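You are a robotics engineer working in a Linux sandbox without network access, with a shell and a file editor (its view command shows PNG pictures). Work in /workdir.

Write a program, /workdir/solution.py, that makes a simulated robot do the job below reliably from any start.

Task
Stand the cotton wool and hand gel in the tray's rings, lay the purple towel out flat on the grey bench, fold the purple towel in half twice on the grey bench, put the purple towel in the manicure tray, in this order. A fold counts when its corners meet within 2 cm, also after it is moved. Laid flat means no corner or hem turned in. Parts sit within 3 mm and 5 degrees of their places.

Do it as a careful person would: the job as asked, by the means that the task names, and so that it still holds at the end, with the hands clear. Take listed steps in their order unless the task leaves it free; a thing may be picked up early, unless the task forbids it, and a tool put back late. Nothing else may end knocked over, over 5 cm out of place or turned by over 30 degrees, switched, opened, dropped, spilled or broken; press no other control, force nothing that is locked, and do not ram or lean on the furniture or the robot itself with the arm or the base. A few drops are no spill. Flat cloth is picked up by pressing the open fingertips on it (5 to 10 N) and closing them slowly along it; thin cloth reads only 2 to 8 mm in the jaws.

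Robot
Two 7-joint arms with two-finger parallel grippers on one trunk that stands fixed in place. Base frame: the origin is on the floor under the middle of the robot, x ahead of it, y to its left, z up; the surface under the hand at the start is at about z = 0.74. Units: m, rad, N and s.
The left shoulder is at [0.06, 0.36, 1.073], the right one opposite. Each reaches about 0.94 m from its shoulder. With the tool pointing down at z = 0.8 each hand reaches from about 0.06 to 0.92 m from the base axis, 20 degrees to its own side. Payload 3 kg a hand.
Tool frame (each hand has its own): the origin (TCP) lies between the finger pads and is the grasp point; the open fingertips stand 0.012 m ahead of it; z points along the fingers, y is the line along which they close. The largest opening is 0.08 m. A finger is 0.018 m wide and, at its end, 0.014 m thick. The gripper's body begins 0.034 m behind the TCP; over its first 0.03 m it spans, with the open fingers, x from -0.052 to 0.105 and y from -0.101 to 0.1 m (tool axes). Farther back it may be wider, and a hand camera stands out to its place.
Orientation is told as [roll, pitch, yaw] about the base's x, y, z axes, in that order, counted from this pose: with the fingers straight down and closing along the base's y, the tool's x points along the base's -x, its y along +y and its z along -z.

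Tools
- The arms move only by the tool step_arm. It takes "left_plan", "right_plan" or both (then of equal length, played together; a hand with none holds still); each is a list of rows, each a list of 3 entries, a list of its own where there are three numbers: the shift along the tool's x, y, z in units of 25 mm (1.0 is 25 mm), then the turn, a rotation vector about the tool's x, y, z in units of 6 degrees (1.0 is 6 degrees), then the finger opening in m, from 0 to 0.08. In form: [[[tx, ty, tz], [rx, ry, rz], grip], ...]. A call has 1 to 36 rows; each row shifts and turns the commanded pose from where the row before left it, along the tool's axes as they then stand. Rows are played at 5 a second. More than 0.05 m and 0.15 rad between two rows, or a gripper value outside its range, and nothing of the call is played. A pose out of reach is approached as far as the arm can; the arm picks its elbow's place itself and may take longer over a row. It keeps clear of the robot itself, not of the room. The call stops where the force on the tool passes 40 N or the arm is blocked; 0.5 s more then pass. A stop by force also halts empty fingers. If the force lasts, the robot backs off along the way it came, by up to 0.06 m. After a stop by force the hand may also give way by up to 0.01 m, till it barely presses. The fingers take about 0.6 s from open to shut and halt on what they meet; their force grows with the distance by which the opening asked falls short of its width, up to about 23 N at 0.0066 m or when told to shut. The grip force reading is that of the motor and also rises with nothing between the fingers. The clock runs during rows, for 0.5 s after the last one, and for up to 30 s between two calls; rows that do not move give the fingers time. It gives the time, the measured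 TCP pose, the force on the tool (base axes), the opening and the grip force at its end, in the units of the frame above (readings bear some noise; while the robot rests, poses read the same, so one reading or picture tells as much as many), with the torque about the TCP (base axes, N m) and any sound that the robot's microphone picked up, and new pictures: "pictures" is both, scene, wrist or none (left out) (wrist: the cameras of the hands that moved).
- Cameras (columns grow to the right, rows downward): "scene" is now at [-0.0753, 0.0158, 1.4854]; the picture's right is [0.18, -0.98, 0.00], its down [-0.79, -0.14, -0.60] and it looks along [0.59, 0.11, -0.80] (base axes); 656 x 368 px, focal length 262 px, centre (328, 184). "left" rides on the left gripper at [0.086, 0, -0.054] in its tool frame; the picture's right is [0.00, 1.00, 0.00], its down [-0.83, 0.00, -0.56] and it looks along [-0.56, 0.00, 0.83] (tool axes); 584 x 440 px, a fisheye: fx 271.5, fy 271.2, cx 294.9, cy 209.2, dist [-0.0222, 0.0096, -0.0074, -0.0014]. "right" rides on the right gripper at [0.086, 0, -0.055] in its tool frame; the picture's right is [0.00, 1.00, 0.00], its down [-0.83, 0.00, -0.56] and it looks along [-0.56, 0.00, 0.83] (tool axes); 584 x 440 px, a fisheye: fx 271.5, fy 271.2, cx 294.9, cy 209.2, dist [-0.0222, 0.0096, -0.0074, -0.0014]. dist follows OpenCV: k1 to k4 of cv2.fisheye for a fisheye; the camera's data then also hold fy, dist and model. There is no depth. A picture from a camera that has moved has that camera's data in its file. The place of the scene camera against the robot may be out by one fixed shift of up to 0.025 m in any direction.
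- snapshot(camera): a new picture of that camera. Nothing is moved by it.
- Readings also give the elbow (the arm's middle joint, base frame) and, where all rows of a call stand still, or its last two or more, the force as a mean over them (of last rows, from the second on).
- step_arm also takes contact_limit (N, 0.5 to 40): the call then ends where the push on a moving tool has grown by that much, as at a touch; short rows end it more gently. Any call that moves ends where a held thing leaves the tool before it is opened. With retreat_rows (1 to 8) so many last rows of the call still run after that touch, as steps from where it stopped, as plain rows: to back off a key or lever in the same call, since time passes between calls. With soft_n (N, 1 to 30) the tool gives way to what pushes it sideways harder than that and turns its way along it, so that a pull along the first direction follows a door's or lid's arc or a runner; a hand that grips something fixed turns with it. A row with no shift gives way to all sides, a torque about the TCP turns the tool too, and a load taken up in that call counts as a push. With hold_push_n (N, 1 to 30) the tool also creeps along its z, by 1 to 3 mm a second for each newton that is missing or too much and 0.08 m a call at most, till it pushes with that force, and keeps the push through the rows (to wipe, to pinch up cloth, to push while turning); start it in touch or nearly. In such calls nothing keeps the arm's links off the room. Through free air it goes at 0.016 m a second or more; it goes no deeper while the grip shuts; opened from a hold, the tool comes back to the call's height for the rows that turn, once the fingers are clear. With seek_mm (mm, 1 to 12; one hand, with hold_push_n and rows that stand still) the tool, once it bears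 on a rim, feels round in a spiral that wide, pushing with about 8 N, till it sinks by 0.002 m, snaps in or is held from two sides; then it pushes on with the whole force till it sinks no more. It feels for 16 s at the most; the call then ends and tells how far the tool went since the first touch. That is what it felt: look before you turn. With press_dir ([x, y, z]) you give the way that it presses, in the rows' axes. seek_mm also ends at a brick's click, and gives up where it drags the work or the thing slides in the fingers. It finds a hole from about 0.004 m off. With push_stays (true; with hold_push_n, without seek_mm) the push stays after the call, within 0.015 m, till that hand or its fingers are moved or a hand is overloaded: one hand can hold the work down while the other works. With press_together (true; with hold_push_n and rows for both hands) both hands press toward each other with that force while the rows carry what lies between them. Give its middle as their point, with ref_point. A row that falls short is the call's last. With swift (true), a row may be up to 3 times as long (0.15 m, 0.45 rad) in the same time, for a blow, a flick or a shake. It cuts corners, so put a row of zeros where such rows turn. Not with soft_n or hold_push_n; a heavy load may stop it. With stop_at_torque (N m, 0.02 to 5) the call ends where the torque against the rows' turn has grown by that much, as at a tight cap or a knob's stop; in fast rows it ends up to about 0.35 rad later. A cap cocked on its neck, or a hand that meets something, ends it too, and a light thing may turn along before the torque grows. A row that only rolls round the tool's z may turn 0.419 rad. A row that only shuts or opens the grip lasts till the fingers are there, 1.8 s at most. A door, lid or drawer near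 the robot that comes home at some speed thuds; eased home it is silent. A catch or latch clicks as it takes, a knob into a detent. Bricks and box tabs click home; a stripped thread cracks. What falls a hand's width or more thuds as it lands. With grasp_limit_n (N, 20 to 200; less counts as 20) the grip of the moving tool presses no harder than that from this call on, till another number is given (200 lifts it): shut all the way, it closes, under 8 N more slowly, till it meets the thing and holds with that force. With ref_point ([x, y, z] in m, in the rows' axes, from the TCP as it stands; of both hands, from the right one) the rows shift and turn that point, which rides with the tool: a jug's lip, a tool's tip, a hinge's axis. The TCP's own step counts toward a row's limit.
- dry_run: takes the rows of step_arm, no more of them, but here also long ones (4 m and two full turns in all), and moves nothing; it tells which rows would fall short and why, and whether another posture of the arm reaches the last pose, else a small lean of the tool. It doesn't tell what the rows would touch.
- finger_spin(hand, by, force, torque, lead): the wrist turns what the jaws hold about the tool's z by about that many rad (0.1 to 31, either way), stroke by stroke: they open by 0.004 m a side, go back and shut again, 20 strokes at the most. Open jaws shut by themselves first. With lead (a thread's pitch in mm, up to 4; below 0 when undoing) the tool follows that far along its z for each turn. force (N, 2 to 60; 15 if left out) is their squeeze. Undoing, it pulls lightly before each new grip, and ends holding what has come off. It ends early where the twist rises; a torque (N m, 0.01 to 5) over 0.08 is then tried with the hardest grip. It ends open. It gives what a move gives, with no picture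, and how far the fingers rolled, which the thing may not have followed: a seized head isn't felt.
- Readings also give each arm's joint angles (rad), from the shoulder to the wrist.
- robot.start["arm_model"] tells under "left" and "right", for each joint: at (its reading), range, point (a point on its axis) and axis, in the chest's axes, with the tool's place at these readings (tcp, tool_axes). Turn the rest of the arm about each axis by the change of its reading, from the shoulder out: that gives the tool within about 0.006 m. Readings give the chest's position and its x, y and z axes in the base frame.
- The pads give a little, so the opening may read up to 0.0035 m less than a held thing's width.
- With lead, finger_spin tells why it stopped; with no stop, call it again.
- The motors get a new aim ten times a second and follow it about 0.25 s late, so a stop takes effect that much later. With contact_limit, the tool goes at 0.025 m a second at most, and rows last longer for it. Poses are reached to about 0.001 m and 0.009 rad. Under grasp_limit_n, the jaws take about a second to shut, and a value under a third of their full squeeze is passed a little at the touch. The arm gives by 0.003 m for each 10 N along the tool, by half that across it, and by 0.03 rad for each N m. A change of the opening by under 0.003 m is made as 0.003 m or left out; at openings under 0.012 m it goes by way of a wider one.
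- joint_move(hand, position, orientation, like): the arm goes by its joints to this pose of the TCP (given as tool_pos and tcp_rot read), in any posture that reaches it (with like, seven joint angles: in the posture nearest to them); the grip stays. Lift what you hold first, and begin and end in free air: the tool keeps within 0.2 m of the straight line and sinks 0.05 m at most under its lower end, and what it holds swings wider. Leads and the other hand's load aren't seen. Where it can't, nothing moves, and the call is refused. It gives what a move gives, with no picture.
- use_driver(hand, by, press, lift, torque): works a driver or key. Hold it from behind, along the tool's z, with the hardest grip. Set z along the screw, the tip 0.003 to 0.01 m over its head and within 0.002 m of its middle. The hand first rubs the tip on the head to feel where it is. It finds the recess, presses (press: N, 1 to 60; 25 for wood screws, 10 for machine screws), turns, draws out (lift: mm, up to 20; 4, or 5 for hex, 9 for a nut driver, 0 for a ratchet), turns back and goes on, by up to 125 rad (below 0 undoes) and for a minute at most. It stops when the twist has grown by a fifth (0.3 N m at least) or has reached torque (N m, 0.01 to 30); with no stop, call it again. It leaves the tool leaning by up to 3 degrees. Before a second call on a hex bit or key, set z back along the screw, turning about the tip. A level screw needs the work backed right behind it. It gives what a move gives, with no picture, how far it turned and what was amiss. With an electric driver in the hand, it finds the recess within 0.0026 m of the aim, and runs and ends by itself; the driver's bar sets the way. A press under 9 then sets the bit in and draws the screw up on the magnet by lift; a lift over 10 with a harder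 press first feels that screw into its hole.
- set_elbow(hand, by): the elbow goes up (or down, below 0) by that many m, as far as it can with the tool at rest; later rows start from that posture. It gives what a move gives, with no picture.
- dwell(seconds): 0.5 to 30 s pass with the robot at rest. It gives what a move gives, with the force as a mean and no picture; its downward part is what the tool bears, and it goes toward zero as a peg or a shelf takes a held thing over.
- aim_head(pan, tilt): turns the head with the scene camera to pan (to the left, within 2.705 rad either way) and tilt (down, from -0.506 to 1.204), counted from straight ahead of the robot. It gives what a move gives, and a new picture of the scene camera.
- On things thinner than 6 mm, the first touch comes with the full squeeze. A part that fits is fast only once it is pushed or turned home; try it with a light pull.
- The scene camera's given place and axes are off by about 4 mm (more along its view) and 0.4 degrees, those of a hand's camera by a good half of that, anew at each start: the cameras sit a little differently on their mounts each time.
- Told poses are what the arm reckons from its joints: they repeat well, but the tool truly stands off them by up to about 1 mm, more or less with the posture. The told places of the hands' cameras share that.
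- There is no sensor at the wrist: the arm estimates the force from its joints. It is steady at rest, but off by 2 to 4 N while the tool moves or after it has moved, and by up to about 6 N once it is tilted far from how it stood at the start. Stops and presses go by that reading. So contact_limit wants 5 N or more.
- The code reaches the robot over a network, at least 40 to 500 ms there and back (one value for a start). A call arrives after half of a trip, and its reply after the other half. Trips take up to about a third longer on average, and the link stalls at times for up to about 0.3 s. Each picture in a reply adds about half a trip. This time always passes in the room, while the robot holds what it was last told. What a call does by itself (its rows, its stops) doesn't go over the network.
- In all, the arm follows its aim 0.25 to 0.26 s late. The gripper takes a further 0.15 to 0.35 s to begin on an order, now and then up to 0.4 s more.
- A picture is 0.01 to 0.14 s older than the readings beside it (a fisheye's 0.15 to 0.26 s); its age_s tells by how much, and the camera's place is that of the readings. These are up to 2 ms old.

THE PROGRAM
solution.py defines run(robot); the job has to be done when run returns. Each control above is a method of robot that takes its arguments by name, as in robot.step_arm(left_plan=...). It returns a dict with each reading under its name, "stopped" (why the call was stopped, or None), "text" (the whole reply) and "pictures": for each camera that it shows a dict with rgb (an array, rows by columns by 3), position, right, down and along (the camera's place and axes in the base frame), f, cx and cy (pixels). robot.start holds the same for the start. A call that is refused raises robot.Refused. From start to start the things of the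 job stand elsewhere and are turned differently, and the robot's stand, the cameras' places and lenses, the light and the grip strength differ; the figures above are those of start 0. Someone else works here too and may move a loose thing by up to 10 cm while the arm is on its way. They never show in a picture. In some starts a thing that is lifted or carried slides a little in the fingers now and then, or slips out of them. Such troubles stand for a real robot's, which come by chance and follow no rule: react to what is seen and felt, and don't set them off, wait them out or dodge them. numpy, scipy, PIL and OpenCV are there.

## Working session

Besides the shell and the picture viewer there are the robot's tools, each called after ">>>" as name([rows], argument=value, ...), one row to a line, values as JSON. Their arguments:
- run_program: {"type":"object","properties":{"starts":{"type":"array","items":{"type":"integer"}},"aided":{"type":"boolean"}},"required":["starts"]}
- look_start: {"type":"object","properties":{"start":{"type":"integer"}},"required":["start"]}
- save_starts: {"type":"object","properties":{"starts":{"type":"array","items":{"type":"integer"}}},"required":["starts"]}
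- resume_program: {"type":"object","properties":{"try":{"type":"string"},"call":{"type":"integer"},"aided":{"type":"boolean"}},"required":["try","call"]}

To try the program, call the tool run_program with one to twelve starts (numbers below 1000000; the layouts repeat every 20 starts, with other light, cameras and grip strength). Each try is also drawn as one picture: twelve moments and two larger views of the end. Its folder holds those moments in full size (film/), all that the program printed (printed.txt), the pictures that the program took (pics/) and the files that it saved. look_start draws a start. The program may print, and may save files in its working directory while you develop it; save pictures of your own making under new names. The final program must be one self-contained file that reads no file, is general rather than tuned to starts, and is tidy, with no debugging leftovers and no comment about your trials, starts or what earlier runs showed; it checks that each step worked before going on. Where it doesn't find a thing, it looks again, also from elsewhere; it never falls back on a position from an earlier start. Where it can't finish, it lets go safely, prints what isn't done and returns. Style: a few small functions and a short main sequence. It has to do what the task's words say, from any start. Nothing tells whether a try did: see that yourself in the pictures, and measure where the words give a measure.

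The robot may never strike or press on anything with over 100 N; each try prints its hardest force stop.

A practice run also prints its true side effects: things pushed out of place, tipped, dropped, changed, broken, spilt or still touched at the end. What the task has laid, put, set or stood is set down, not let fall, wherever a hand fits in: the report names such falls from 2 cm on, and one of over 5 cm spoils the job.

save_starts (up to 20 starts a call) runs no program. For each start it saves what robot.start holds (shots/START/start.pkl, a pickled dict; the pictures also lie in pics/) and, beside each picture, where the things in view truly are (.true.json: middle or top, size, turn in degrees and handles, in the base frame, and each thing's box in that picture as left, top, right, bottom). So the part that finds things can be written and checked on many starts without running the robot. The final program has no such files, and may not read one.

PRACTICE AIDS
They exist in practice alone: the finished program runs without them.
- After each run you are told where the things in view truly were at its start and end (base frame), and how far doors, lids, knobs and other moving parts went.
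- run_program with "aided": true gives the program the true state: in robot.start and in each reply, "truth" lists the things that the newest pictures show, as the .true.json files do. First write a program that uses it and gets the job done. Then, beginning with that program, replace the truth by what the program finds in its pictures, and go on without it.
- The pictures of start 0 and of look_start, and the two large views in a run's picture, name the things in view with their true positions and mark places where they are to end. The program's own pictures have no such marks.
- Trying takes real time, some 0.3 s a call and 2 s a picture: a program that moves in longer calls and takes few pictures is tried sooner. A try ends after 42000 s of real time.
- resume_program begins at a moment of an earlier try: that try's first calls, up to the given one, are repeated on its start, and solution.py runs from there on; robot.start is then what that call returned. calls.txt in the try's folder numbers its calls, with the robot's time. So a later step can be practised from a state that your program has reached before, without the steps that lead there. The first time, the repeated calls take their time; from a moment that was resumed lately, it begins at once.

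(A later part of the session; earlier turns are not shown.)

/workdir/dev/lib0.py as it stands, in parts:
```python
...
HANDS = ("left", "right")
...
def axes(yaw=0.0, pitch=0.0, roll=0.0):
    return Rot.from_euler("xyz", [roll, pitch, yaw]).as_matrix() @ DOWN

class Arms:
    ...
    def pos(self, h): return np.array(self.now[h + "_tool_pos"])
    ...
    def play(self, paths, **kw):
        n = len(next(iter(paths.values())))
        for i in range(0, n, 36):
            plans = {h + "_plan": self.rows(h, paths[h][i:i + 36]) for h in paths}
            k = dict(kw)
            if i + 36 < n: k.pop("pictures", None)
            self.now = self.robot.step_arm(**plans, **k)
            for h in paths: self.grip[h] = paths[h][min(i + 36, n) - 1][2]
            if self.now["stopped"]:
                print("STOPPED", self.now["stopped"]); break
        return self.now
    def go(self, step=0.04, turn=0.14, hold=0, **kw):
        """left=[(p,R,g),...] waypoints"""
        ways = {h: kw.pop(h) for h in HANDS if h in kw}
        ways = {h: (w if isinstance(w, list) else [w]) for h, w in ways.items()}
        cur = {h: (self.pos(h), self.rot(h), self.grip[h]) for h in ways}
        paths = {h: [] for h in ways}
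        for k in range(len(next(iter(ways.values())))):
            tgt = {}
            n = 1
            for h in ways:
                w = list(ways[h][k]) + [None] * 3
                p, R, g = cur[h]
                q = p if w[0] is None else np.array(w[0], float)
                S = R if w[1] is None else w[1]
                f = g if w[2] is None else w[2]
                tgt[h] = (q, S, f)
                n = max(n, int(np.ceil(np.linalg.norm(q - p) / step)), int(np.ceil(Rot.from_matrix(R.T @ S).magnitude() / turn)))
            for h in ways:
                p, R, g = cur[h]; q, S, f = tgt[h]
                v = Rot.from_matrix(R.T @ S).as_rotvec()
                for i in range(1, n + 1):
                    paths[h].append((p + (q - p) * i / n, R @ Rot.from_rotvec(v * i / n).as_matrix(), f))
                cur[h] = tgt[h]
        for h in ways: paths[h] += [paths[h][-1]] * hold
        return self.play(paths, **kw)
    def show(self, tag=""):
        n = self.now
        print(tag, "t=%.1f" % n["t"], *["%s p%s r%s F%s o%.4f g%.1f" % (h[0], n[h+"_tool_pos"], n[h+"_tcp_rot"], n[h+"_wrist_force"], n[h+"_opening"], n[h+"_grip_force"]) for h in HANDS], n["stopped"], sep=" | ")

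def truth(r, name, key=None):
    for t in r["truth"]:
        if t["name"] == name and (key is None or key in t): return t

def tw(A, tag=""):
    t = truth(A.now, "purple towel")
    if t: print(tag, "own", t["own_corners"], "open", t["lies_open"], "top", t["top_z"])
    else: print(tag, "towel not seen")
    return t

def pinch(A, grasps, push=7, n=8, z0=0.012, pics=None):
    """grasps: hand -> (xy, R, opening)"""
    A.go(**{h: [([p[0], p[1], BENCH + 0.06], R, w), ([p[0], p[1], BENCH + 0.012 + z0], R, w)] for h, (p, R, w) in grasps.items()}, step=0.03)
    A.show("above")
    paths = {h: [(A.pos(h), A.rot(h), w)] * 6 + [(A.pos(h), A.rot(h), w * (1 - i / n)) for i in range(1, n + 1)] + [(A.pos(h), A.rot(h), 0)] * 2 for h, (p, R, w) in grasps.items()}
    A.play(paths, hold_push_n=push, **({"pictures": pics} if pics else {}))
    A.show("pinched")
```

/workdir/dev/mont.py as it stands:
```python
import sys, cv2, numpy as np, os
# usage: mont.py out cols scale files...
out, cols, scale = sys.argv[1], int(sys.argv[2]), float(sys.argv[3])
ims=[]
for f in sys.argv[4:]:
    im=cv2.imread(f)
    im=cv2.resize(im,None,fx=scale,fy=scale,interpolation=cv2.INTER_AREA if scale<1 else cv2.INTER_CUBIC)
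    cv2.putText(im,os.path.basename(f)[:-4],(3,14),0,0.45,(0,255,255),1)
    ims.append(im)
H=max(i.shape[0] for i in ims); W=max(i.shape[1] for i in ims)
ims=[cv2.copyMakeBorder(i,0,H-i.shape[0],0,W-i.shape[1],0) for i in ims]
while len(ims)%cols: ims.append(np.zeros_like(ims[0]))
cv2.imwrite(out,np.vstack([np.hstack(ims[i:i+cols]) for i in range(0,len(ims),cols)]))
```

```bash
cd /workdir; cat > dev/vis0.py <<'EOF'

def project(cam, pts):
    d = np.asarray(pts, float) - cam["position"]
    x, y, z = d @ cam["right"], d @ cam["down"], d @ cam["along"]
    if "dist" in cam:
        r = np.hypot(x, y) + 1e-9
        th = np.arctan2(r, z)
        k = cam["dist"]
        s = th * (1 + k[0] * th**2 + k[1] * th**4 + k[2] * th**6 + k[3] * th**8) / r
        s = np.where(th < 1.2, s, 1e3)
    else:
        s = 1 / np.maximum(z, 1e-6)
    return np.stack([cam["cx"] + cam["f"] * x * s, cam["cy"] + cam.get("fy", cam["f"]) * y * s], -1)

def top_view(cam, centre, half, z, res=0.001):
    """rows: x decreasing downward, columns: y decreasing to the right"""
    n = int(round(half / res))
    g = (n - np.arange(2 * n + 1)) * res
    X, Y = np.meshgrid(centre[0] + g, centre[1] + g, indexing="ij")
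    uv = project(cam, np.stack([X, Y, np.full_like(X, z)], -1)).astype(np.float32)
    return cv2.remap(cam["rgb"], uv[..., 0], uv[..., 1], cv2.INTER_CUBIC)
EOF
cat > dev/t1.py <<'EOF'
exec(open('dev/lib0.py').read()); exec(open('dev/vis0.py').read())
rows=[]
for s in (22,23,25,26):
    D=pickle.load(open(f'runs/004_start{s}/data.pkl','rb'))
    T=D[0]; tr=truth(T,'manicure tray','centre'); a=np.radians(tr['yaw']); t=np.array(tr['centre'])
    ring=t-0.098*np.array([np.cos(a),np.sin(a),0])
    c=truth(T,'purple towel')['centre']
    jar = np.array(truth(T, "cotton wool jar")["centre"]); gel = np.array(truth(T, "hand gel bottle")["centre"])
    a1=top_view(D[1]['pictures']['right'],[c[0]-0.02,c[1]-0.03],0.18,0.745,0.001)
    for k in truth(T,'purple towel')['own_corners']:
        cv2.circle(a1,(int(180-(k[1]-c[1]+0.03)*1000),int(180-(k[0]-c[0]+0.02)*1000)),3,(255,255,0),1)
    a2=top_view(D[2]['pictures']['left'],ring,0.126,0.756,0.0007)
    a3=top_view(D[3]['pictures']['left'],(jar+gel)/2,0.108,0.808,0.0006)
    rows.append(np.hstack([a1,a2,a3]))
cv2.imwrite('dev/v.png',np.vstack(rows)[:,:,::-1])
EOF
python3 dev/t1.py
```

```text
(no output)
```

View /workdir/dev/v.png

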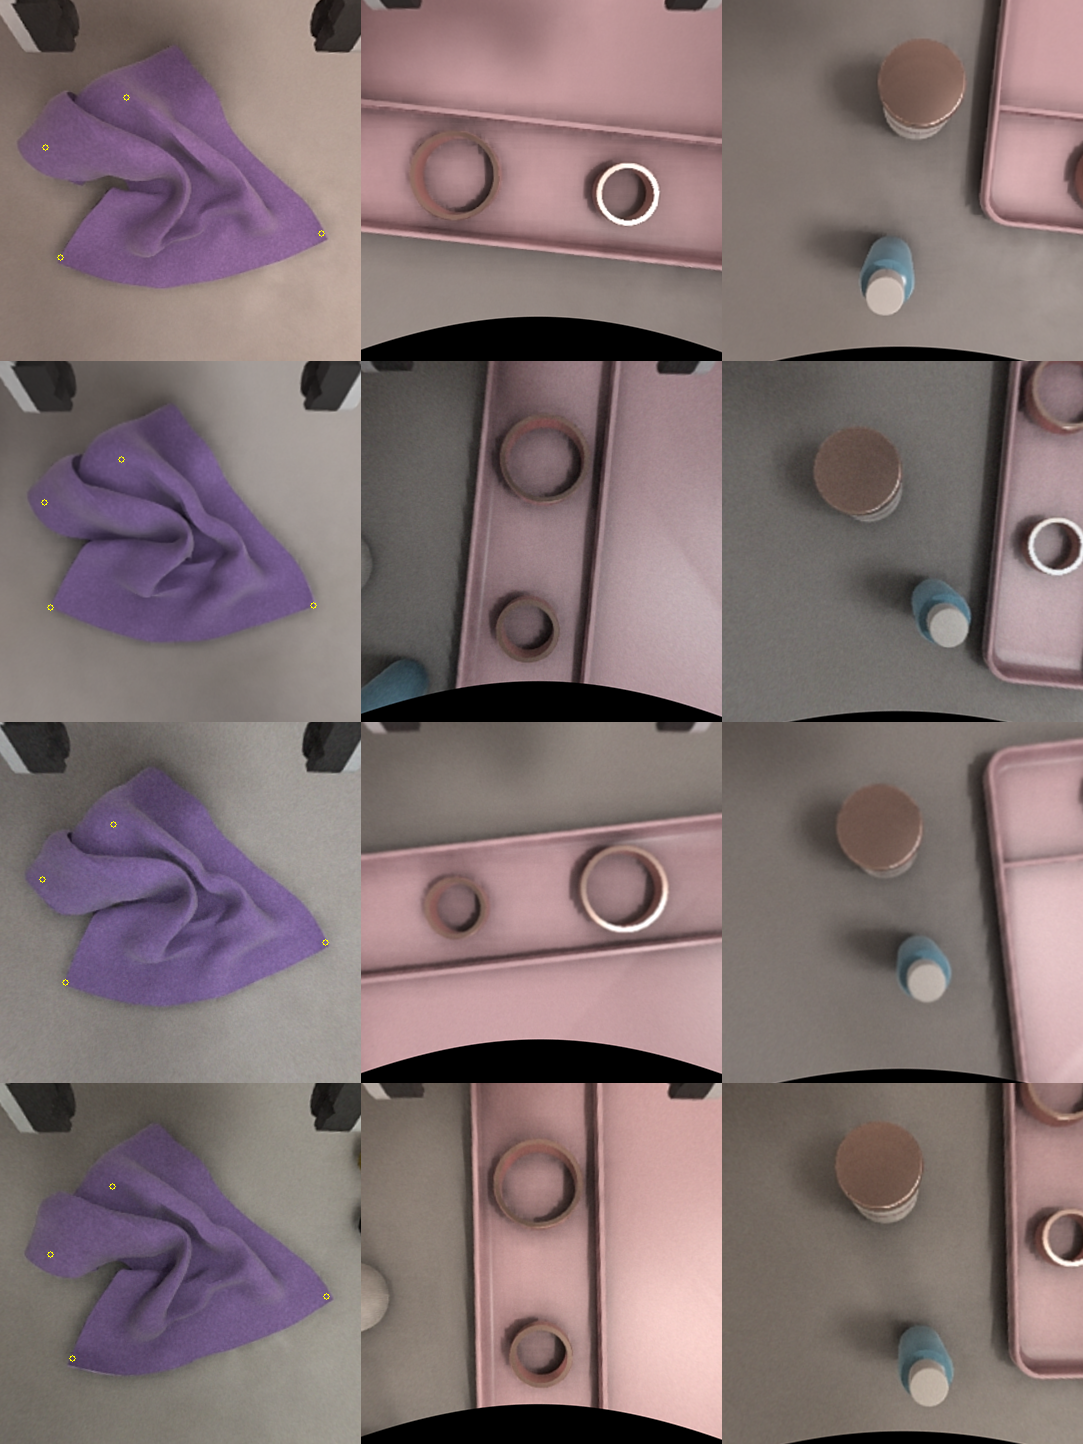

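```bash
cd /workdir; cat >> dev/vis0.py <<'EOF'

def over(p, dist, yaw=0.0, pitch=0.0):
    R = axes(yaw, pitch)
    return (np.array([p[0], p[1], p[2] + dist]) - R @ np.array([0.086, 0, -0.054]), R)

def unit(v): return np.asarray(v, float) / np.linalg.norm(v)

def outline(cam, centre, z=0.745, half=0.35):
    im = top_view(cam, centre, half, z).astype(np.float32)
    im = cv2.GaussianBlur(im, (0, 0), 1.0) + 6
    bg, rg = np.log(im[..., 2] / im[..., 1]), np.log(im[..., 0] / im[..., 1])
    grey = (np.abs(bg) < 0.2) & (np.abs(rg) < 0.22) & (im[..., 1] > 50)
    bg -= np.median(bg[grey]); rg -= np.median(rg[grey])
    m = ((bg > 0.27) & (rg > 0.05)).astype(np.uint8)
    m = cv2.morphologyEx(m, cv2.MORPH_CLOSE, np.ones((3, 3)))
    cs, _ = cv2.findContours(m, cv2.RETR_EXTERNAL, cv2.CHAIN_APPROX_NONE)
    c = max(cs, key=cv2.contourArea)[:, 0, :].astype(float)
    n = int(round(half / 0.001))
    P = np.stack([centre[0] + (n - c[:, 1]) * 0.001, centre[1] + (n - c[:, 0]) * 0.001], -1)
    from scipy.ndimage import gaussian_filter1d
    P = gaussian_filter1d(P, 1.2, axis=0, mode="wrap")
    Q = np.vstack([P, P[:1]]); s = np.r_[0, np.cumsum(np.linalg.norm(np.diff(Q, axis=0), axis=1))]
    t = np.arange(0, s[-1], 0.001)
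    P = np.stack([np.interp(t, s, Q[:, 0]), np.interp(t, s, Q[:, 1])], -1)
    area = 0.5 * np.sum(P[:, 0] * np.roll(P[:, 1], -1) - P[:, 1] * np.roll(P[:, 0], -1))
    return (P if area > 0 else P[::-1]), abs(area)

def cross(a, b): return a[..., 0] * b[..., 1] - a[..., 1] * b[..., 0]

def corners(P):
    n = len(P); a = P - np.roll(P, 15, 0); b = np.roll(P, -15, 0) - P
    turn = np.arctan2(cross(a, b), np.sum(a * b, 1))
    out = []
    for i in range(n):
        if turn[i] > 0.7 and turn[i] >= turn[np.arange(i - 15, i + 16) % n].max():
            L = []
            for sg in (-1, 1):
                seg = P[(i + sg * np.arange(5, 32)) % n]; m = seg.mean(0)
                _, sv, vt = np.linalg.svd(seg - m); d = vt[0] * np.sign(vt[0] @ (seg[-1] - seg[0]))
                L.append((m, d, sv[1] / np.sqrt(len(seg))))
            (m0, d0, e0), (m1, d1, e1) = L
            tip = m0 + d0 * cross(m1 - m0, d1) / cross(d0, d1)
            out.append(dict(i=i, p=tip, back=d0, fore=d1, angle=np.degrees(np.arccos(d0 @ d1)), blunt=np.linalg.norm(P - tip, axis=1).min(), bent=max(e0, e1)))
    return out

LOG = open("log.txt", "w")
_print = print
def print(*a, **k):
    _print(*a, **k, file=LOG); LOG.flush()

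def grasp_axes(h, v, lean=0.0):
    """closing along v (horizontal); fingers lean toward v by lean"""
    mid = np.radians(-50 if h == "left" else 75)
    yaw = np.arctan2(v[1], v[0]) - np.pi / 2
    yaw = (yaw - mid + np.pi / 2) % np.pi + mid - np.pi / 2
    return Rot.from_rotvec(np.cross([0, 0, -1], [v[0], v[1], 0]) * lean).as_matrix() @ axes(yaw)
EOF
cat > dev/e4.py <<'EOF'
def run(robot):
    A = Arms(robot); t0 = time.time()
    t = tw(A); k = np.array(t["own_corners"]); c = np.array(t["centre"])
    r = A.go(right=over([c[0]-0.03, c[1] - 0.04, 0.74], 0.28, 0, 0.4), left=([0.45, 0.25, 0.95], axes(-1.2)), step=0.048, hold=1, pictures="wrist")
    P, area = outline(r["pictures"]["right"], c)
    C = corners(P)
    for q in C: print({a: np.round(b, 4).tolist() for a, b in q.items()})
    cl = min(C, key=lambda q: np.linalg.norm(q["p"] - k[2][:2])); cr = min(C, key=lambda q: np.linalg.norm(q["p"] - k[3][:2]))
    G = {}
    for h, q, u, v in (("left", cl, cl["fore"], cl["back"]), ("right", cr, cr["back"], cr["fore"])):
        nrm = np.array([-u[1], u[0]]); nrm *= np.sign(nrm @ v)
        G[h] = (q["p"] + 0.016 * u + 0.008 * nrm, grasp_axes(h, nrm), 0.04)
    print(G)
    A.go(**{h: ([p[0], p[1], 0.86], R, w) for h, (p, R, w) in G.items()}, step=0.048)
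    pinch(A, G, pics="wrist"); tw(A); print("wall", time.time() - t0)
    RL, RR = grasp_axes("left", [1, 0]), grasp_axes("right", [1, 0])
    y0, d = -0.13, 0.122
    A.go(left=[([0.45, y0 + d - 0.005, 0.90], RL), ([0.68, y0 + d, 1.19], RL)], right=[([0.45, y0 - d + 0.005, 0.90], RR), ([0.68, y0 - d, 1.19], RR)], step=0.035, hold=3, pictures="both"); A.show("hang"); tw(A); print("wall", time.time() - t0)
    RL2, RR2 = grasp_axes("left", [1, 0], 0.6), grasp_axes("right", [1, 0], 0.6)
    W = [(0.72, 1.13, 0), (0.56, 0.96, 1), (0.42, 0.80, 1), (0.36, 0.765, 1)]
    A.go(left=[([x, y0 + d, z], RL2 if f else RL) for x, z, f in W], right=[([x, y0 - d, z], RR2 if f else RR) for x, z, f in W], step=0.03, hold=1, pictures="both"); A.show("laid"); tw(A); print("wall", time.time() - t0)
    A.go(left=(None, None, 0.02), right=(None, None, 0.02), hold=3, pictures="wrist"); A.show("open"); tw(A)
    A.go(left=[([0.33, y0 + d, 0.785], None), ([0.33, y0 + d + 0.1, 0.9], None)], right=[([0.33, y0 - d, 0.785], None), ([0.33, y0 - d, 0.9], None)], step=0.03); tw(A)
    p, R = over([0.54, y0, 0.74], 0.36, 0, 0.4)
    r = A.go(right=(p, R, 0.08), step=0.048, hold=1, pictures="both"); tw(A); print("wall", time.time() - t0)
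    P, area = outline(r["pictures"]["right"], [0.54, y0]); print(area)
    for q in corners(P): print({a: np.round(b, 4).tolist() for a, b in q.items()})
EOF
cat dev/lib0.py dev/vis0.py dev/e4.py > solution.py
```

```text
(no output)
```

>>> run_program(starts=[1], aided=true)

```text
start 1: the program ran to its end; ended at 34 s after 9 calls; force stops 0; side effects: none; picture: runs/005_start1/film.png
truly, at the start (base frame, m): manicure tray middle [0.558, 0.272, 0.75], turned -90.0 degrees; cotton wool jar middle [0.533, 0.51, 0.774], turned -100.0 degrees; hand gel bottle middle [0.43, 0.478, 0.784], turned -105.0 degrees; purple towel middle [0.51, -0.133, 0.76], its own corners [[0.564, -0.098, 0.743], [0.498, -0.03, 0.743], [0.402, -0.053, 0.745], [0.455, -0.313, 0.753]], 35% lying open; grey bench top [0.647, -0.31, 0.74], turned 90.0 degrees; manicure tray top [0.559, 0.228, 0.744], turned 90.0 degrees; yellow powder jar middle [0.611, -0.39, 0.761], turned -90.0 degrees; green lacquer bottle middle [0.676, -0.39, 0.774], turned -90.0 degrees; black powder jar middle [0.546, -0.39, 0.761], turned -90.0 degrees; red lacquer bottle middle [0.741, -0.39, 0.774], turned -90.0 degrees; beige powder jar middle [0.611, -0.455, 0.761], turned -90.0 degrees; orange lacquer bottle middle [0.676, -0.455, 0.774], turned -90.0 degrees; purple powder jar middle [0.546, -0.455, 0.761], turned -90.0 degrees; blue lacquer bottle middle [0.741, -0.455, 0.774], turned -90.0 degrees; stepped side middle [0.639, -0.519, 0.801], turned -90.0 degrees; slotted block middle [0.639, -0.545, 0.748], turned -90.0 degrees
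truly, at the end (base frame, m): manicure tray middle [0.558, 0.272, 0.75], turned -90.0 degrees; cotton wool jar middle [0.533, 0.51, 0.774], turned -100.0 degrees; hand gel bottle middle [0.43, 0.478, 0.784], turned -105.0 degrees; purple towel middle [0.546, -0.139, 0.745], its own corners [[0.68, -0.285, 0.743], [0.696, -0.011, 0.743], [0.353, 0.005, 0.746], [0.341, -0.267, 0.745]], 78% lying open; grey bench top [0.647, -0.31, 0.74], turned 90.0 degrees; manicure tray top [0.559, 0.228, 0.744], turned 90.0 degrees; black powder jar middle [0.546, -0.39, 0.761], turned -90.0 degrees; yellow powder jar middle [0.611, -0.39, 0.761], turned -90.0 degrees; purple powder jar middle [0.546, -0.455, 0.761], turned -90.0 degrees; beige powder jar middle [0.611, -0.455, 0.761], turned -90.0 degrees; green lacquer bottle middle [0.676, -0.39, 0.774], turned -90.0 degrees; orange lacquer bottle middle [0.676, -0.455, 0.774], turned -90.0 degrees; red lacquer bottle middle [0.741, -0.39, 0.774], turned -90.0 degrees; stepped side middle [0.639, -0.519, 0.801], turned -90.0 degrees; blue lacquer bottle middle [0.741, -0.455, 0.774], turned -90.0 degrees; slotted block middle [0.639, -0.545, 0.748], turned -90.0 degrees
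```

```bash
cd /workdir; R=$(ls -d runs/* | tail -1); cat $R/log.txt $R/printed.txt; cat $R/calls.txt; python3 dev/mont.py dev/v.png 4 0.6 $(ls $R/pics/*.png | tail -n +6)
```

```text
 own [[0.564, -0.098, 0.743], [0.498, -0.03, 0.743], [0.402, -0.053, 0.745], [0.455, -0.313, 0.753]] open 0.35 top 0.802
{'i': 190, 'p': [0.5121, -0.0076], 'back': [0.8813, -0.4725], 'fore': [-0.6341, -0.7732], 'angle': 101.157, 'blunt': 0.0021, 'bent': 0.0004}
{'i': 253, 'p': [0.4772, -0.0528], 'back': [0.6161, 0.7877], 'fore': [0.4702, -0.8825], 'angle': 113.9181, 'blunt': 0.0007, 'bent': 0.0017}
{'i': 390, 'p': [0.4045, -0.0544], 'back': [0.9421, -0.3354], 'fore': [-0.2196, -0.9756], 'angle': 83.0862, 'blunt': 0.0026, 'bent': 0.0002}
{'i': 664, 'p': [0.457, -0.3162], 'back': [-0.4893, 0.8721], 'fore': [0.8553, 0.5181], 'angle': 88.0849, 'blunt': 0.0017, 'bent': 0.0002}
{'i': 909, 'p': [0.632, -0.1479], 'back': [-0.6808, -0.7325], 'fore': [-0.5436, 0.8394], 'angle': 104.168, 'blunt': 0.0018, 'bent': 0.0003}
{'left': (array([ 0.40882078, -0.07176365]), array([[ 0.21956247,  0.97559844,  0.        ],
       [ 0.97559844, -0.21956247,  0.        ],
       [ 0.        ,  0.        , -1.        ]]), 0.04), 'right': (array([ 0.45616762, -0.29828745]), array([[ 0.48925682, -0.87213976,  0.        ],
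       [-0.87213976, -0.48925682,  0.        ],
       [ 0.        ,  0.        , -1.        ]]), 0.04)}
above | t=8.3 | l p[0.4083, -0.072, 0.7636] r[-0.005, 0.0, -1.796] F[1.4, -1.4, -0.1] o0.0400 g0.1 | r p[0.4564, -0.298, 0.764] r[0.004, -0.002, 2.084] F[-0.1, 0.2, 2.2] o0.0400 g0.1 | None
STOPPED stopped in row 13 (left hand): the held thing left the tool; the commanded pose is now the measured one
pinched | t=16.9 | l p[0.4088, -0.0726, 0.7566] r[0.004, 0.0, -1.796] F[0.9, -0.2, 0.7] o0.0054 g0.7 | r p[0.4557, -0.298, 0.7562] r[-0.002, 0.0, 2.077] F[1.6, 1.2, 2.2] o0.0046 g13.7 | stopped in row 13 (left hand): the held thing left the tool; the commanded pose is now the measured one
 own [[0.565, -0.098, 0.743], [0.498, -0.03, 0.743], [0.411, -0.061, 0.756], [0.463, -0.313, 0.743]] open 0.35 top 0.801
wall 113.84974098205566
hang | t=21.6 | l p[0.681, -0.0076, 1.1886] r[0.002, 0.0, -1.575] F[1.8, -0.5, 1.3] o0.0027 g34.5 | r p[0.6812, -0.2528, 1.1888] r[0.003, 0.0, 1.569] F[0.3, -0.3, 0.9] o0.0041 g34.7 | None
 own [[0.654, -0.264, 0.769], [0.63, -0.012, 0.758], [0.681, 0.005, 1.188], [0.68, -0.269, 1.176]] open 0.14 top 1.189
wall 171.03788304328918
laid | t=27.5 | l p[0.3582, -0.0091, 0.7671] r[0.59, 0.004, -1.565] F[2.4, -1.3, 0.1] o0.0027 g34.9 | r p[0.36, -0.2521, 0.7653] r[-0.595, 0.002, 1.573] F[1.2, 0.3, 1.6] o0.0038 g35.4 | None
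 own [[0.68, -0.285, 0.743], [0.696, -0.011, 0.743], [0.358, 0.003, 0.767], [0.368, -0.268, 0.754]] open 0.77 top 0.769
wall 245.0395872592926
open | t=29.6 | l p[0.3583, -0.0091, 0.767] r[0.595, -0.002, -1.566] F[2.7, -1.3, 0.4] o0.0197 g0.0 | r p[0.3599, -0.2522, 0.7652] r[-0.602, 0.0, 1.573] F[0.8, 0.8, 1.0] o0.0200 g0.0 | None
 own [[0.68, -0.285, 0.743], [0.696, -0.011, 0.743], [0.358, 0.002, 0.76], [0.362, -0.267, 0.75]] open 0.77 top 0.769
 own [[0.68, -0.285, 0.743], [0.696, -0.011, 0.743], [0.353, 0.005, 0.746], [0.341, -0.267, 0.745]] open 0.78 top 0.769
 own [[0.68, -0.285, 0.743], [0.696, -0.011, 0.743], [0.353, 0.005, 0.746], [0.341, -0.267, 0.745]] open 0.78 top 0.769
wall 288.9291784763336
0.08875429274088581
{'i': 37, 'p': [0.679, 0.0086], 'back': [0.1838, -0.983], 'fore': [-0.9961, -0.0884], 'angle': 95.5235, 'blunt': 0.0026, 'bent': 0.0018}
{'i': 262, 'p': [0.4572, -0.0022], 'back': [0.9992, -0.0388], 'fore': [-0.5629, -0.8265], 'angle': 122.0334, 'blunt': 0.0009, 'bent': 0.0007}
{'i': 395, 'p': [0.3827, 0.0095], 'back': [0.1651, -0.9863], 'fore': [-0.9654, -0.2609], 'angle': 84.378, 'blunt': 0.0035, 'bent': 0.0017}
{'i': 418, 'p': [0.3579, 0.0088], 'back': [0.9796, -0.2011], 'fore': [-0.0758, -0.9971], 'angle': 82.7488, 'blunt': 0.0035, 'bent': 0.0018}
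{'i': 688, 'p': [0.3433, -0.2614], 'back': [0.0628, 0.998], 'fore': [0.9934, -0.115], 'angle': 93.0074, 'blunt': 0.0003, 'bent': 0.0005}
{'i': 1037, 'p': [0.6877, -0.281], 'back': [-0.9997, -0.026], 'fore': [-0.0856, 0.9963], 'angle': 86.5762, 'blunt': 0.0046, 'bent': 0.0008}
{'i': 1293, 'p': [0.6927, -0.0423], 'back': [-0.0093, -1.0], 'fore': [-0.3032, 0.9529], 'angle': 161.8184, 'blunt': 0.0001, 'bent': 0.0022}
1 2.6 s step_arm
2 6.7 s step_arm
3 8.3 s step_arm
4 16.9 s step_arm
5 21.6 s step_arm
6 27.5 s step_arm
7 29.6 s step_arm
8 31.9 s step_arm
9 33.7 s step_arm
```

View /workdir/dev/v.png

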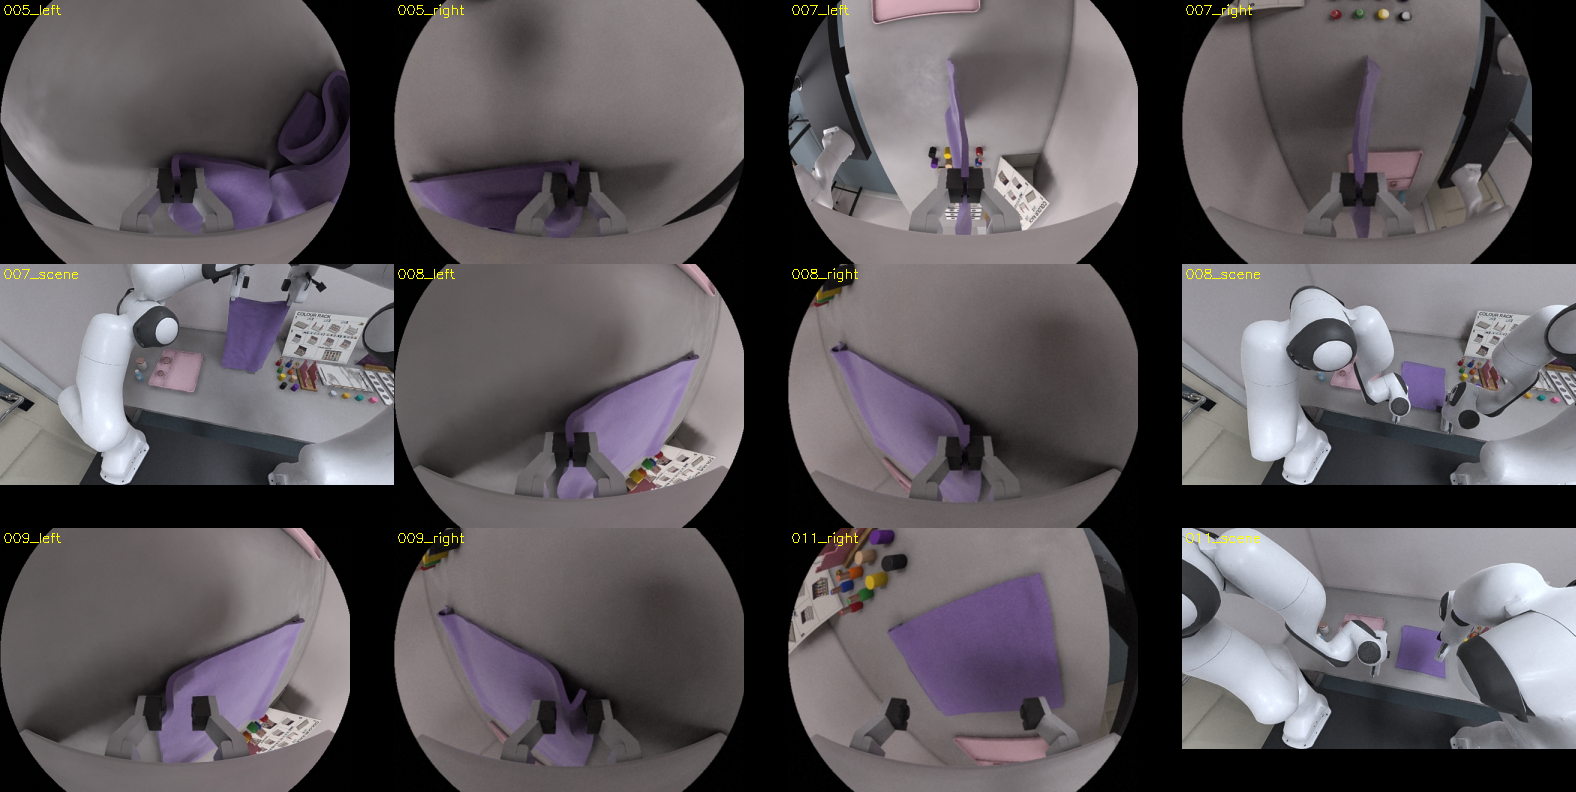

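```bash
cd /workdir; cat >> dev/vis0.py <<'EOF'

def X3(p, z): return np.array([p[0], p[1], z])

def pinch2(A, G, z, w=0.04, depth=0.03, tilt=0.0, end=0.0, n=6, pics="wrist", sweep=1.0):
    """G: hand -> (edge point, inward normal). inner finger stays put."""
    def pose(h, o):
        e, v = G[h]
        R = grasp_axes(h, v, tilt)
        off = depth - (sweep * o + (1 - sweep) * w) / 2
        return X3(e + v * off, z + (o / 2 + 0.014) * np.sin(tilt) - 0.012 * (1 - np.cos(tilt))), R
    A.go(**{h: (pose(h, w)[0] + [0, 0, 0.05], pose(h, w)[1], w) for h in G}, step=0.048)
    A.go(**{h: [(pose(h, w)[0] + [0, 0, 0.012], None), (pose(h, w)[0], None)] for h in G}, step=0.02, pictures=pics); A.show("pressed"); tw(A)
    paths = {h: [(*pose(h, o), o if o > 0.012 else 0.0) for o in np.linspace(w, end, n + 1)[1:]] for h in G}
    for h in G: paths[h] += [paths[h][-1]] * 2
    A.play(paths, pictures=pics); A.show("pinched"); tw(A)

def survey(A, c, h="right", other=None, dist=0.36):
    p, R = over([c[0], c[1], 0.74], dist, 0.5 if h == "right" else -0.5, 0.4)
    r = A.go(**{h: (p, R, 0.08)}, **(other or {}), step=0.048, hold=1, pictures="wrist"); tw(A, "survey")
    P, area = outline(r["pictures"][h], c); print("area", area)
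    C = corners(P)
    for q in C: print("  ", np.round(q["p"], 4), round(q["angle"]), round(q["blunt"], 4))
    return P, C
EOF
cat > dev/e5.py <<'EOF'
def run(robot):
    A = Arms(robot); t0 = time.time()
    y0, d = -0.13, 0.122
    def both(W, **kw):
        A.go(left=[([x, y0 + d, z], grasp_axes("left", [1, 0], f)) for x, z, f in W], right=[([x, y0 - d, z], grasp_axes("right", [1, 0], f)) for x, z, f in W], **kw)
    both([(0.78, 1.19, 0.2)], step=0.03, hold=2); A.show(); tw(A)
    both([(0.76, 1.17, 0.2), (0.66, 1.125, 0.3)], step=0.025, pictures="wrist"); A.show(); tw(A)
    both([(0.39, 0.83, 0.35), (0.32, 0.765, 0.35)], step=0.035, pictures="wrist"); A.show("laid"); tw(A); print("wall", time.time() - t0)
    A.go(left=(None, None, 0.03), right=(None, None, 0.03))
    both([(0.295, 0.79, 0.35), (0.33, 0.88, 0.0)], step=0.03); tw(A)
    P, C = survey(A, [0.52, y0], other=dict(left=([0.45, 0.25, 0.95], None)))
    k = np.array(truth(A.now, "purple towel")["own_corners"])[:, :2]
    v = unit(k[2] + k[3] - k[0] - k[1]); u = unit(k[1] - k[0])
    G = {"left": (k[1] - 0.016 * u, v), "right": (k[0] + 0.016 * u, v)}
    pinch2(A, G, 0.754); print("wall", time.time() - t0)
    T = {"left": k[2] - 0.016 * u, "right": k[3] + 0.016 * u}
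    def fold(W, **kw):
        A.go(**{h: [(X3(G[h][0] + (T[h] - G[h][0]) * s, z), grasp_axes(h, -v, f)) for s, z, f in W] for h in G}, **kw)
    fold([(0.10, 0.80, 0), (0.45, 0.92, 0.1), (0.6, 0.91, 0.2)], step=0.035, pictures="wrist"); A.show("mid"); tw(A)
    fold([(0.87, 0.81, 0.35), (0.96, 0.772, 0.35)], step=0.03, pictures="wrist"); A.show("down"); tw(A)
    A.go(left=(None, None, 0.03), right=(None, None, 0.03), pictures="wrist"); tw(A)
    fold([(1.02, 0.80, 0.35), (0.96, 0.88, 0.0)], step=0.03); tw(A)
    P, C = survey(A, [0.42, y0], other=dict(left=([0.45, 0.25, 0.95], None)), dist=0.28); print("wall", time.time() - t0)
EOF
cat dev/lib0.py dev/vis0.py dev/e5.py > solution.py
```

```text
(no output)
```

>>> resume_program(try="runs/005_start1", call=5, aided=true)

```text
start 1: the program crashed; ended at 41 s after 9 calls; force stops 0; side effects: none; picture: runs/006_start1/film.png
truly, at the start (base frame, m): manicure tray middle [0.558, 0.272, 0.75], turned -90.0 degrees; cotton wool jar middle [0.533, 0.51, 0.774], turned -100.0 degrees; hand gel bottle middle [0.43, 0.478, 0.784], turned -105.0 degrees; purple towel middle [0.51, -0.133, 0.76], its own corners [[0.564, -0.098, 0.743], [0.498, -0.03, 0.743], [0.402, -0.053, 0.745], [0.455, -0.313, 0.753]], 35% lying open; grey bench top [0.647, -0.31, 0.74], turned 90.0 degrees; manicure tray top [0.559, 0.228, 0.744], turned 90.0 degrees; yellow powder jar middle [0.611, -0.39, 0.761], turned -90.0 degrees; green lacquer bottle middle [0.676, -0.39, 0.774], turned -90.0 degrees; black powder jar middle [0.546, -0.39, 0.761], turned -90.0 degrees; red lacquer bottle middle [0.741, -0.39, 0.774], turned -90.0 degrees; beige powder jar middle [0.611, -0.455, 0.761], turned -90.0 degrees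; orange lacquer bottle middle [0.676, -0.455, 0.774], turned -90.0 degrees; purple powder jar middle [0.546, -0.455, 0.761], turned -90.0 degrees; blue lacquer bottle middle [0.741, -0.455, 0.774], turned -90.0 degrees; stepped side middle [0.639, -0.519, 0.801], turned -90.0 degrees; slotted block middle [0.639, -0.545, 0.748], turned -90.0 degrees
truly, at the end (base frame, m): manicure tray middle [0.558, 0.272, 0.75], turned -90.0 degrees; cotton wool jar middle [0.533, 0.51, 0.774], turned -100.0 degrees; hand gel bottle middle [0.43, 0.478, 0.784], turned -105.0 degrees; purple towel middle [0.518, -0.142, 0.743], its own corners [[0.734, -0.285, 0.743], [0.729, -0.008, 0.743], [0.306, 0.004, 0.746], [0.299, -0.268, 0.745]], 99% lying open; grey bench top [0.647, -0.31, 0.74], turned 90.0 degrees; manicure tray top [0.559, 0.228, 0.744], turned 90.0 degrees; black powder jar middle [0.546, -0.39, 0.761], turned -90.0 degrees; yellow powder jar middle [0.611, -0.39, 0.761], turned -90.0 degrees; purple powder jar middle [0.546, -0.455, 0.761], turned -90.0 degrees; beige powder jar middle [0.611, -0.455, 0.761], turned -90.0 degrees; green lacquer bottle middle [0.676, -0.39, 0.774], turned -90.0 degrees; stepped side middle [0.639, -0.519, 0.801], turned -90.0 degrees; slotted block middle [0.639, -0.545, 0.748], turned -90.0 degrees; stepped side middle [0.639, -0.571, 0.801], turned -90.0 degrees; silver glitter pot middle [0.551, -0.665, 0.753], turned -90.0 degrees
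Traceback (most recent call last):
  File "solution.py", line 199, in run
    pinch2(A, G, 0.754); print("wall", time.time() - t0)
    ~~~~~~^^^^^^^^^^^^^
  File "solution.py", line 176, in pinch2
    A.play(paths, pictures=pics); A.show("pinched"); tw(A)
    ~~~~~~^^^^^^^^^^^^^^^^^^^^^^
  File "solution.py", line 34, in play
    self.now = self.robot.step_arm(**plans, **k)
               ~~~~~~~~~~~~~~~~~~~^^^^^^^^^^^^^^
Refused: row 1 steps farther than a row can; nothing moved
```

```bash
cd /workdir; R=$(ls -d runs/* | tail -1); echo $R; cat $R/log.txt $R/printed.txt; cat $R/calls.txt | tr '\n' ';'; python3 dev/mont.py dev/v.png 4 0.6 $(ls $R/pics/*.png | grep -v scene | tail -n 18)
```

```text
runs/006_start1
 | t=23.6 | l p[0.7014, -0.0068, 1.1882] r[0.037, 0.003, -1.571] F[0.8, -0.5, 0.2] o0.0027 g35.2 | r p[0.7058, -0.2522, 1.1896] r[-0.047, -0.002, 1.567] F[1.4, 1.5, 0.2] o0.0041 g35.3 | None
 own [[0.704, -0.28, 0.77], [0.67, -0.018, 0.755], [0.701, 0.005, 1.188], [0.705, -0.268, 1.177]] open 0.07 top 1.189
 | t=24.8 | l p[0.729, -0.0068, 1.1782] r[0.124, 0.0, -1.567] F[2.0, -1.5, 0.6] o0.0027 g35.1 | r p[0.7426, -0.2522, 1.1768] r[-0.147, 0.002, 1.571] F[0.1, 0.4, 0.4] o0.0041 g35.3 | None
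 own [[0.785, -0.274, 0.759], [0.715, -0.021, 0.746], [0.729, 0.005, 1.178], [0.743, -0.268, 1.164]] open 0.08 top 1.179
laid | t=30.1 | l p[0.32, -0.0071, 0.7656] r[0.344, -0.003, -1.571] F[2.5, -0.8, -0.7] o0.0027 g35.3 | r p[0.3209, -0.2529, 0.7639] r[-0.349, -0.002, 1.574] F[1.7, 0.2, 1.8] o0.0041 g34.9 | None
 own [[0.734, -0.285, 0.743], [0.729, -0.008, 0.743], [0.32, 0.005, 0.766], [0.326, -0.269, 0.751]] open 0.97 top 0.766
wall 50.22909498214722
 own [[0.734, -0.285, 0.743], [0.729, -0.008, 0.743], [0.306, 0.004, 0.746], [0.299, -0.268, 0.745]] open 0.99 top 0.749
survey own [[0.734, -0.285, 0.743], [0.729, -0.008, 0.743], [0.306, 0.004, 0.746], [0.299, -0.268, 0.745]] open 0.99 top 0.749
area 0.10569949383631533
   [ 0.7119 -0.0079] 89 0.002
   [ 0.6607 -0.0072] 139 0.0005
   [ 0.5897 -0.014 ] 166 0.0012
   [ 0.4822 -0.0057] 72 0.0012
   [0.3087 0.0044] 92 0.0012
   [ 0.3002 -0.2608] 97 0.0002
   [ 0.732  -0.2812] 82 0.0053
pressed | t=41.0 | l p[0.4727, 0.0048, 0.8522] r[0.002, 0.002, -1.58] F[2.3, -0.5, 0.8] o0.0397 g0.0 | r p[0.4158, -0.252, 0.8629] r[-0.023, 0.003, 1.539] F[-1.5, 0.0, 0.9] o0.0397 g0.0 | None
 own [[0.734, -0.285, 0.743], [0.729, -0.008, 0.743], [0.306, 0.004, 0.746], [0.299, -0.268, 0.745]] open 0.99 top 0.749
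Traceback (most recent call last):
  File "solution.py", line 199, in run
    pinch2(A, G, 0.754); print("wall", time.time() - t0)
    ~~~~~~^^^^^^^^^^^^^
  File "solution.py", line 176, in pinch2
    A.play(paths, pictures=pics); A.show("pinched"); tw(A)
    ~~~~~~^^^^^^^^^^^^^^^^^^^^^^
  File "solution.py", line 34, in play
    self.now = self.robot.step_arm(**plans, **k)
               ~~~~~~~~~~~~~~~~~~~^^^^^^^^^^^^^^
Refused: row 1 steps farther than a row can; nothing moved
1 2.6 s step_arm;2 6.7 s step_arm;3 8.3 s step_arm;4 16.9 s step_arm;5 21.6 s step_arm;6 23.6 s step_arm;7 24.8 s step_arm;8 30.1 s step_arm;9 32.2 s step_arm;10 36.5 s step_arm;11 38.1 s step_arm;12 39.6 s step_arm;13 41.0 s step_arm;
```

View /workdir/dev/v.png

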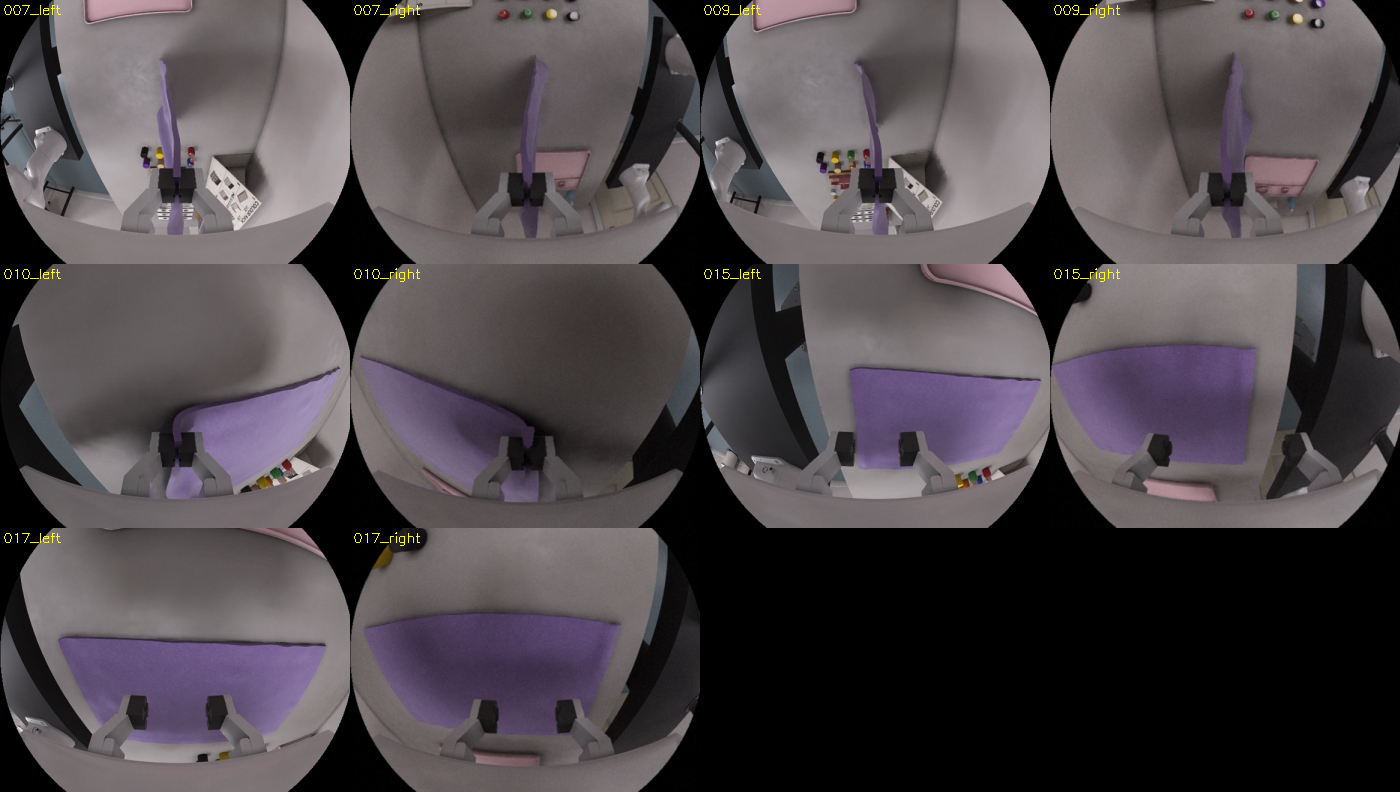

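```bash
cd /workdir; python3 - <<'EOF'
s=open('dev/lib0.py').read()
s=s.replace('''            if self.now["stopped"]:''','''            extra = [l for l in self.now["text"].split("\\n") if not l.startswith(("t:", "left_", "right_", "chest", "head", "left joints", "right joints"))]
            err = max(np.linalg.norm(self.pos(h) - paths[h][min(i + 36, n) - 1][0]) for h in paths)
            if extra or err > 0.004: print("NOTE", round(err, 4), extra, [(self.now[h + "_joint angles"], self.now[h + "_elbow"]) for h in paths])
            self.short = err > 0.01
            if self.now["stopped"] or self.short:''')
s=s.replace('''        ways = {h: kw.pop(h) for h in HANDS if h in kw}
''','''        for _ in range(3):
            r = self.go1(step, turn, hold, **dict(kw))
            if r["stopped"] or not self.short: break
            kw = {k: (v[-1] if k in HANDS and isinstance(v, list) else v) for k, v in kw.items()}
        return r
    def go1(self, step, turn, hold, **kw):
        ways = {h: kw.pop(h) for h in HANDS if h in kw}
''')
open('dev/lib0.py','w').write(s)
s=open('dev/e5.py').read()
a=s.index('    both([(0.78'); b=s.index('    P, C = survey(A, [0.52')
s=s[:a]+'    A.show(); print(A.now["text"])\n'+s[b:]
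open('dev/e5.py','w').write(s)
EOF
cat dev/lib0.py dev/vis0.py dev/e5.py > solution.py
```

```text
(no output)
```

>>> resume_program(try="runs/006_start1", call=10, aided=true)

```text
start 1: the program crashed; ended at 47 s after 10 calls; force stops 0; side effects: none; picture: runs/007_start1/film.png
truly, at the start (base frame, m): manicure tray middle [0.558, 0.272, 0.75], turned -90.0 degrees; cotton wool jar middle [0.533, 0.51, 0.774], turned -100.0 degrees; hand gel bottle middle [0.43, 0.478, 0.784], turned -105.0 degrees; purple towel middle [0.51, -0.133, 0.76], its own corners [[0.564, -0.098, 0.743], [0.498, -0.03, 0.743], [0.402, -0.053, 0.745], [0.455, -0.313, 0.753]], 35% lying open; grey bench top [0.647, -0.31, 0.74], turned 90.0 degrees; manicure tray top [0.559, 0.228, 0.744], turned 90.0 degrees; yellow powder jar middle [0.611, -0.39, 0.761], turned -90.0 degrees; green lacquer bottle middle [0.676, -0.39, 0.774], turned -90.0 degrees; black powder jar middle [0.546, -0.39, 0.761], turned -90.0 degrees; red lacquer bottle middle [0.741, -0.39, 0.774], turned -90.0 degrees; beige powder jar middle [0.611, -0.455, 0.761], turned -90.0 degrees; orange lacquer bottle middle [0.676, -0.455, 0.774], turned -90.0 degrees; purple powder jar middle [0.546, -0.455, 0.761], turned -90.0 degrees; blue lacquer bottle middle [0.741, -0.455, 0.774], turned -90.0 degrees; stepped side middle [0.639, -0.519, 0.801], turned -90.0 degrees; slotted block middle [0.639, -0.545, 0.748], turned -90.0 degrees
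truly, at the end (base frame, m): manicure tray middle [0.558, 0.272, 0.75], turned -90.0 degrees; cotton wool jar middle [0.533, 0.51, 0.774], turned -100.0 degrees; hand gel bottle middle [0.43, 0.478, 0.784], turned -105.0 degrees; purple towel middle [0.521, -0.141, 0.744], its own corners [[0.677, -0.282, 0.743], [0.74, -0.017, 0.743], [0.31, 0.006, 0.747], [0.299, -0.267, 0.745]], 96% lying open; grey bench top [0.647, -0.31, 0.74], turned 90.0 degrees; manicure tray top [0.559, 0.228, 0.744], turned 90.0 degrees; black powder jar middle [0.546, -0.39, 0.761], turned -90.0 degrees; yellow powder jar middle [0.611, -0.39, 0.761], turned -90.0 degrees; purple powder jar middle [0.546, -0.455, 0.761], turned -90.0 degrees; green lacquer bottle middle [0.676, -0.39, 0.774], turned -90.0 degrees; beige powder jar middle [0.611, -0.455, 0.761], turned -90.0 degrees; orange lacquer bottle middle [0.676, -0.455, 0.774], turned -90.0 degrees; red lacquer bottle middle [0.741, -0.39, 0.774], turned -90.0 degrees; stepped side middle [0.639, -0.519, 0.801], turned -90.0 degrees; blue lacquer bottle middle [0.741, -0.455, 0.774], turned -90.0 degrees; slotted block middle [0.639, -0.545, 0.748], turned -90.0 degrees
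Traceback (most recent call last):
  File "solution.py", line 205, in run
    pinch2(A, G, 0.754); print("wall", time.time() - t0)
    ~~~~~~^^^^^^^^^^^^^
  File "solution.py", line 186, in pinch2
    A.play(paths, pictures=pics); A.show("pinched"); tw(A)
    ~~~~~~^^^^^^^^^^^^^^^^^^^^^^
  File "solution.py", line 34, in play
    self.now = self.robot.step_arm(**plans, **k)
               ~~~~~~~~~~~~~~~~~~~^^^^^^^^^^^^^^
Refused: row 1 steps farther than a row can; nothing moved
```

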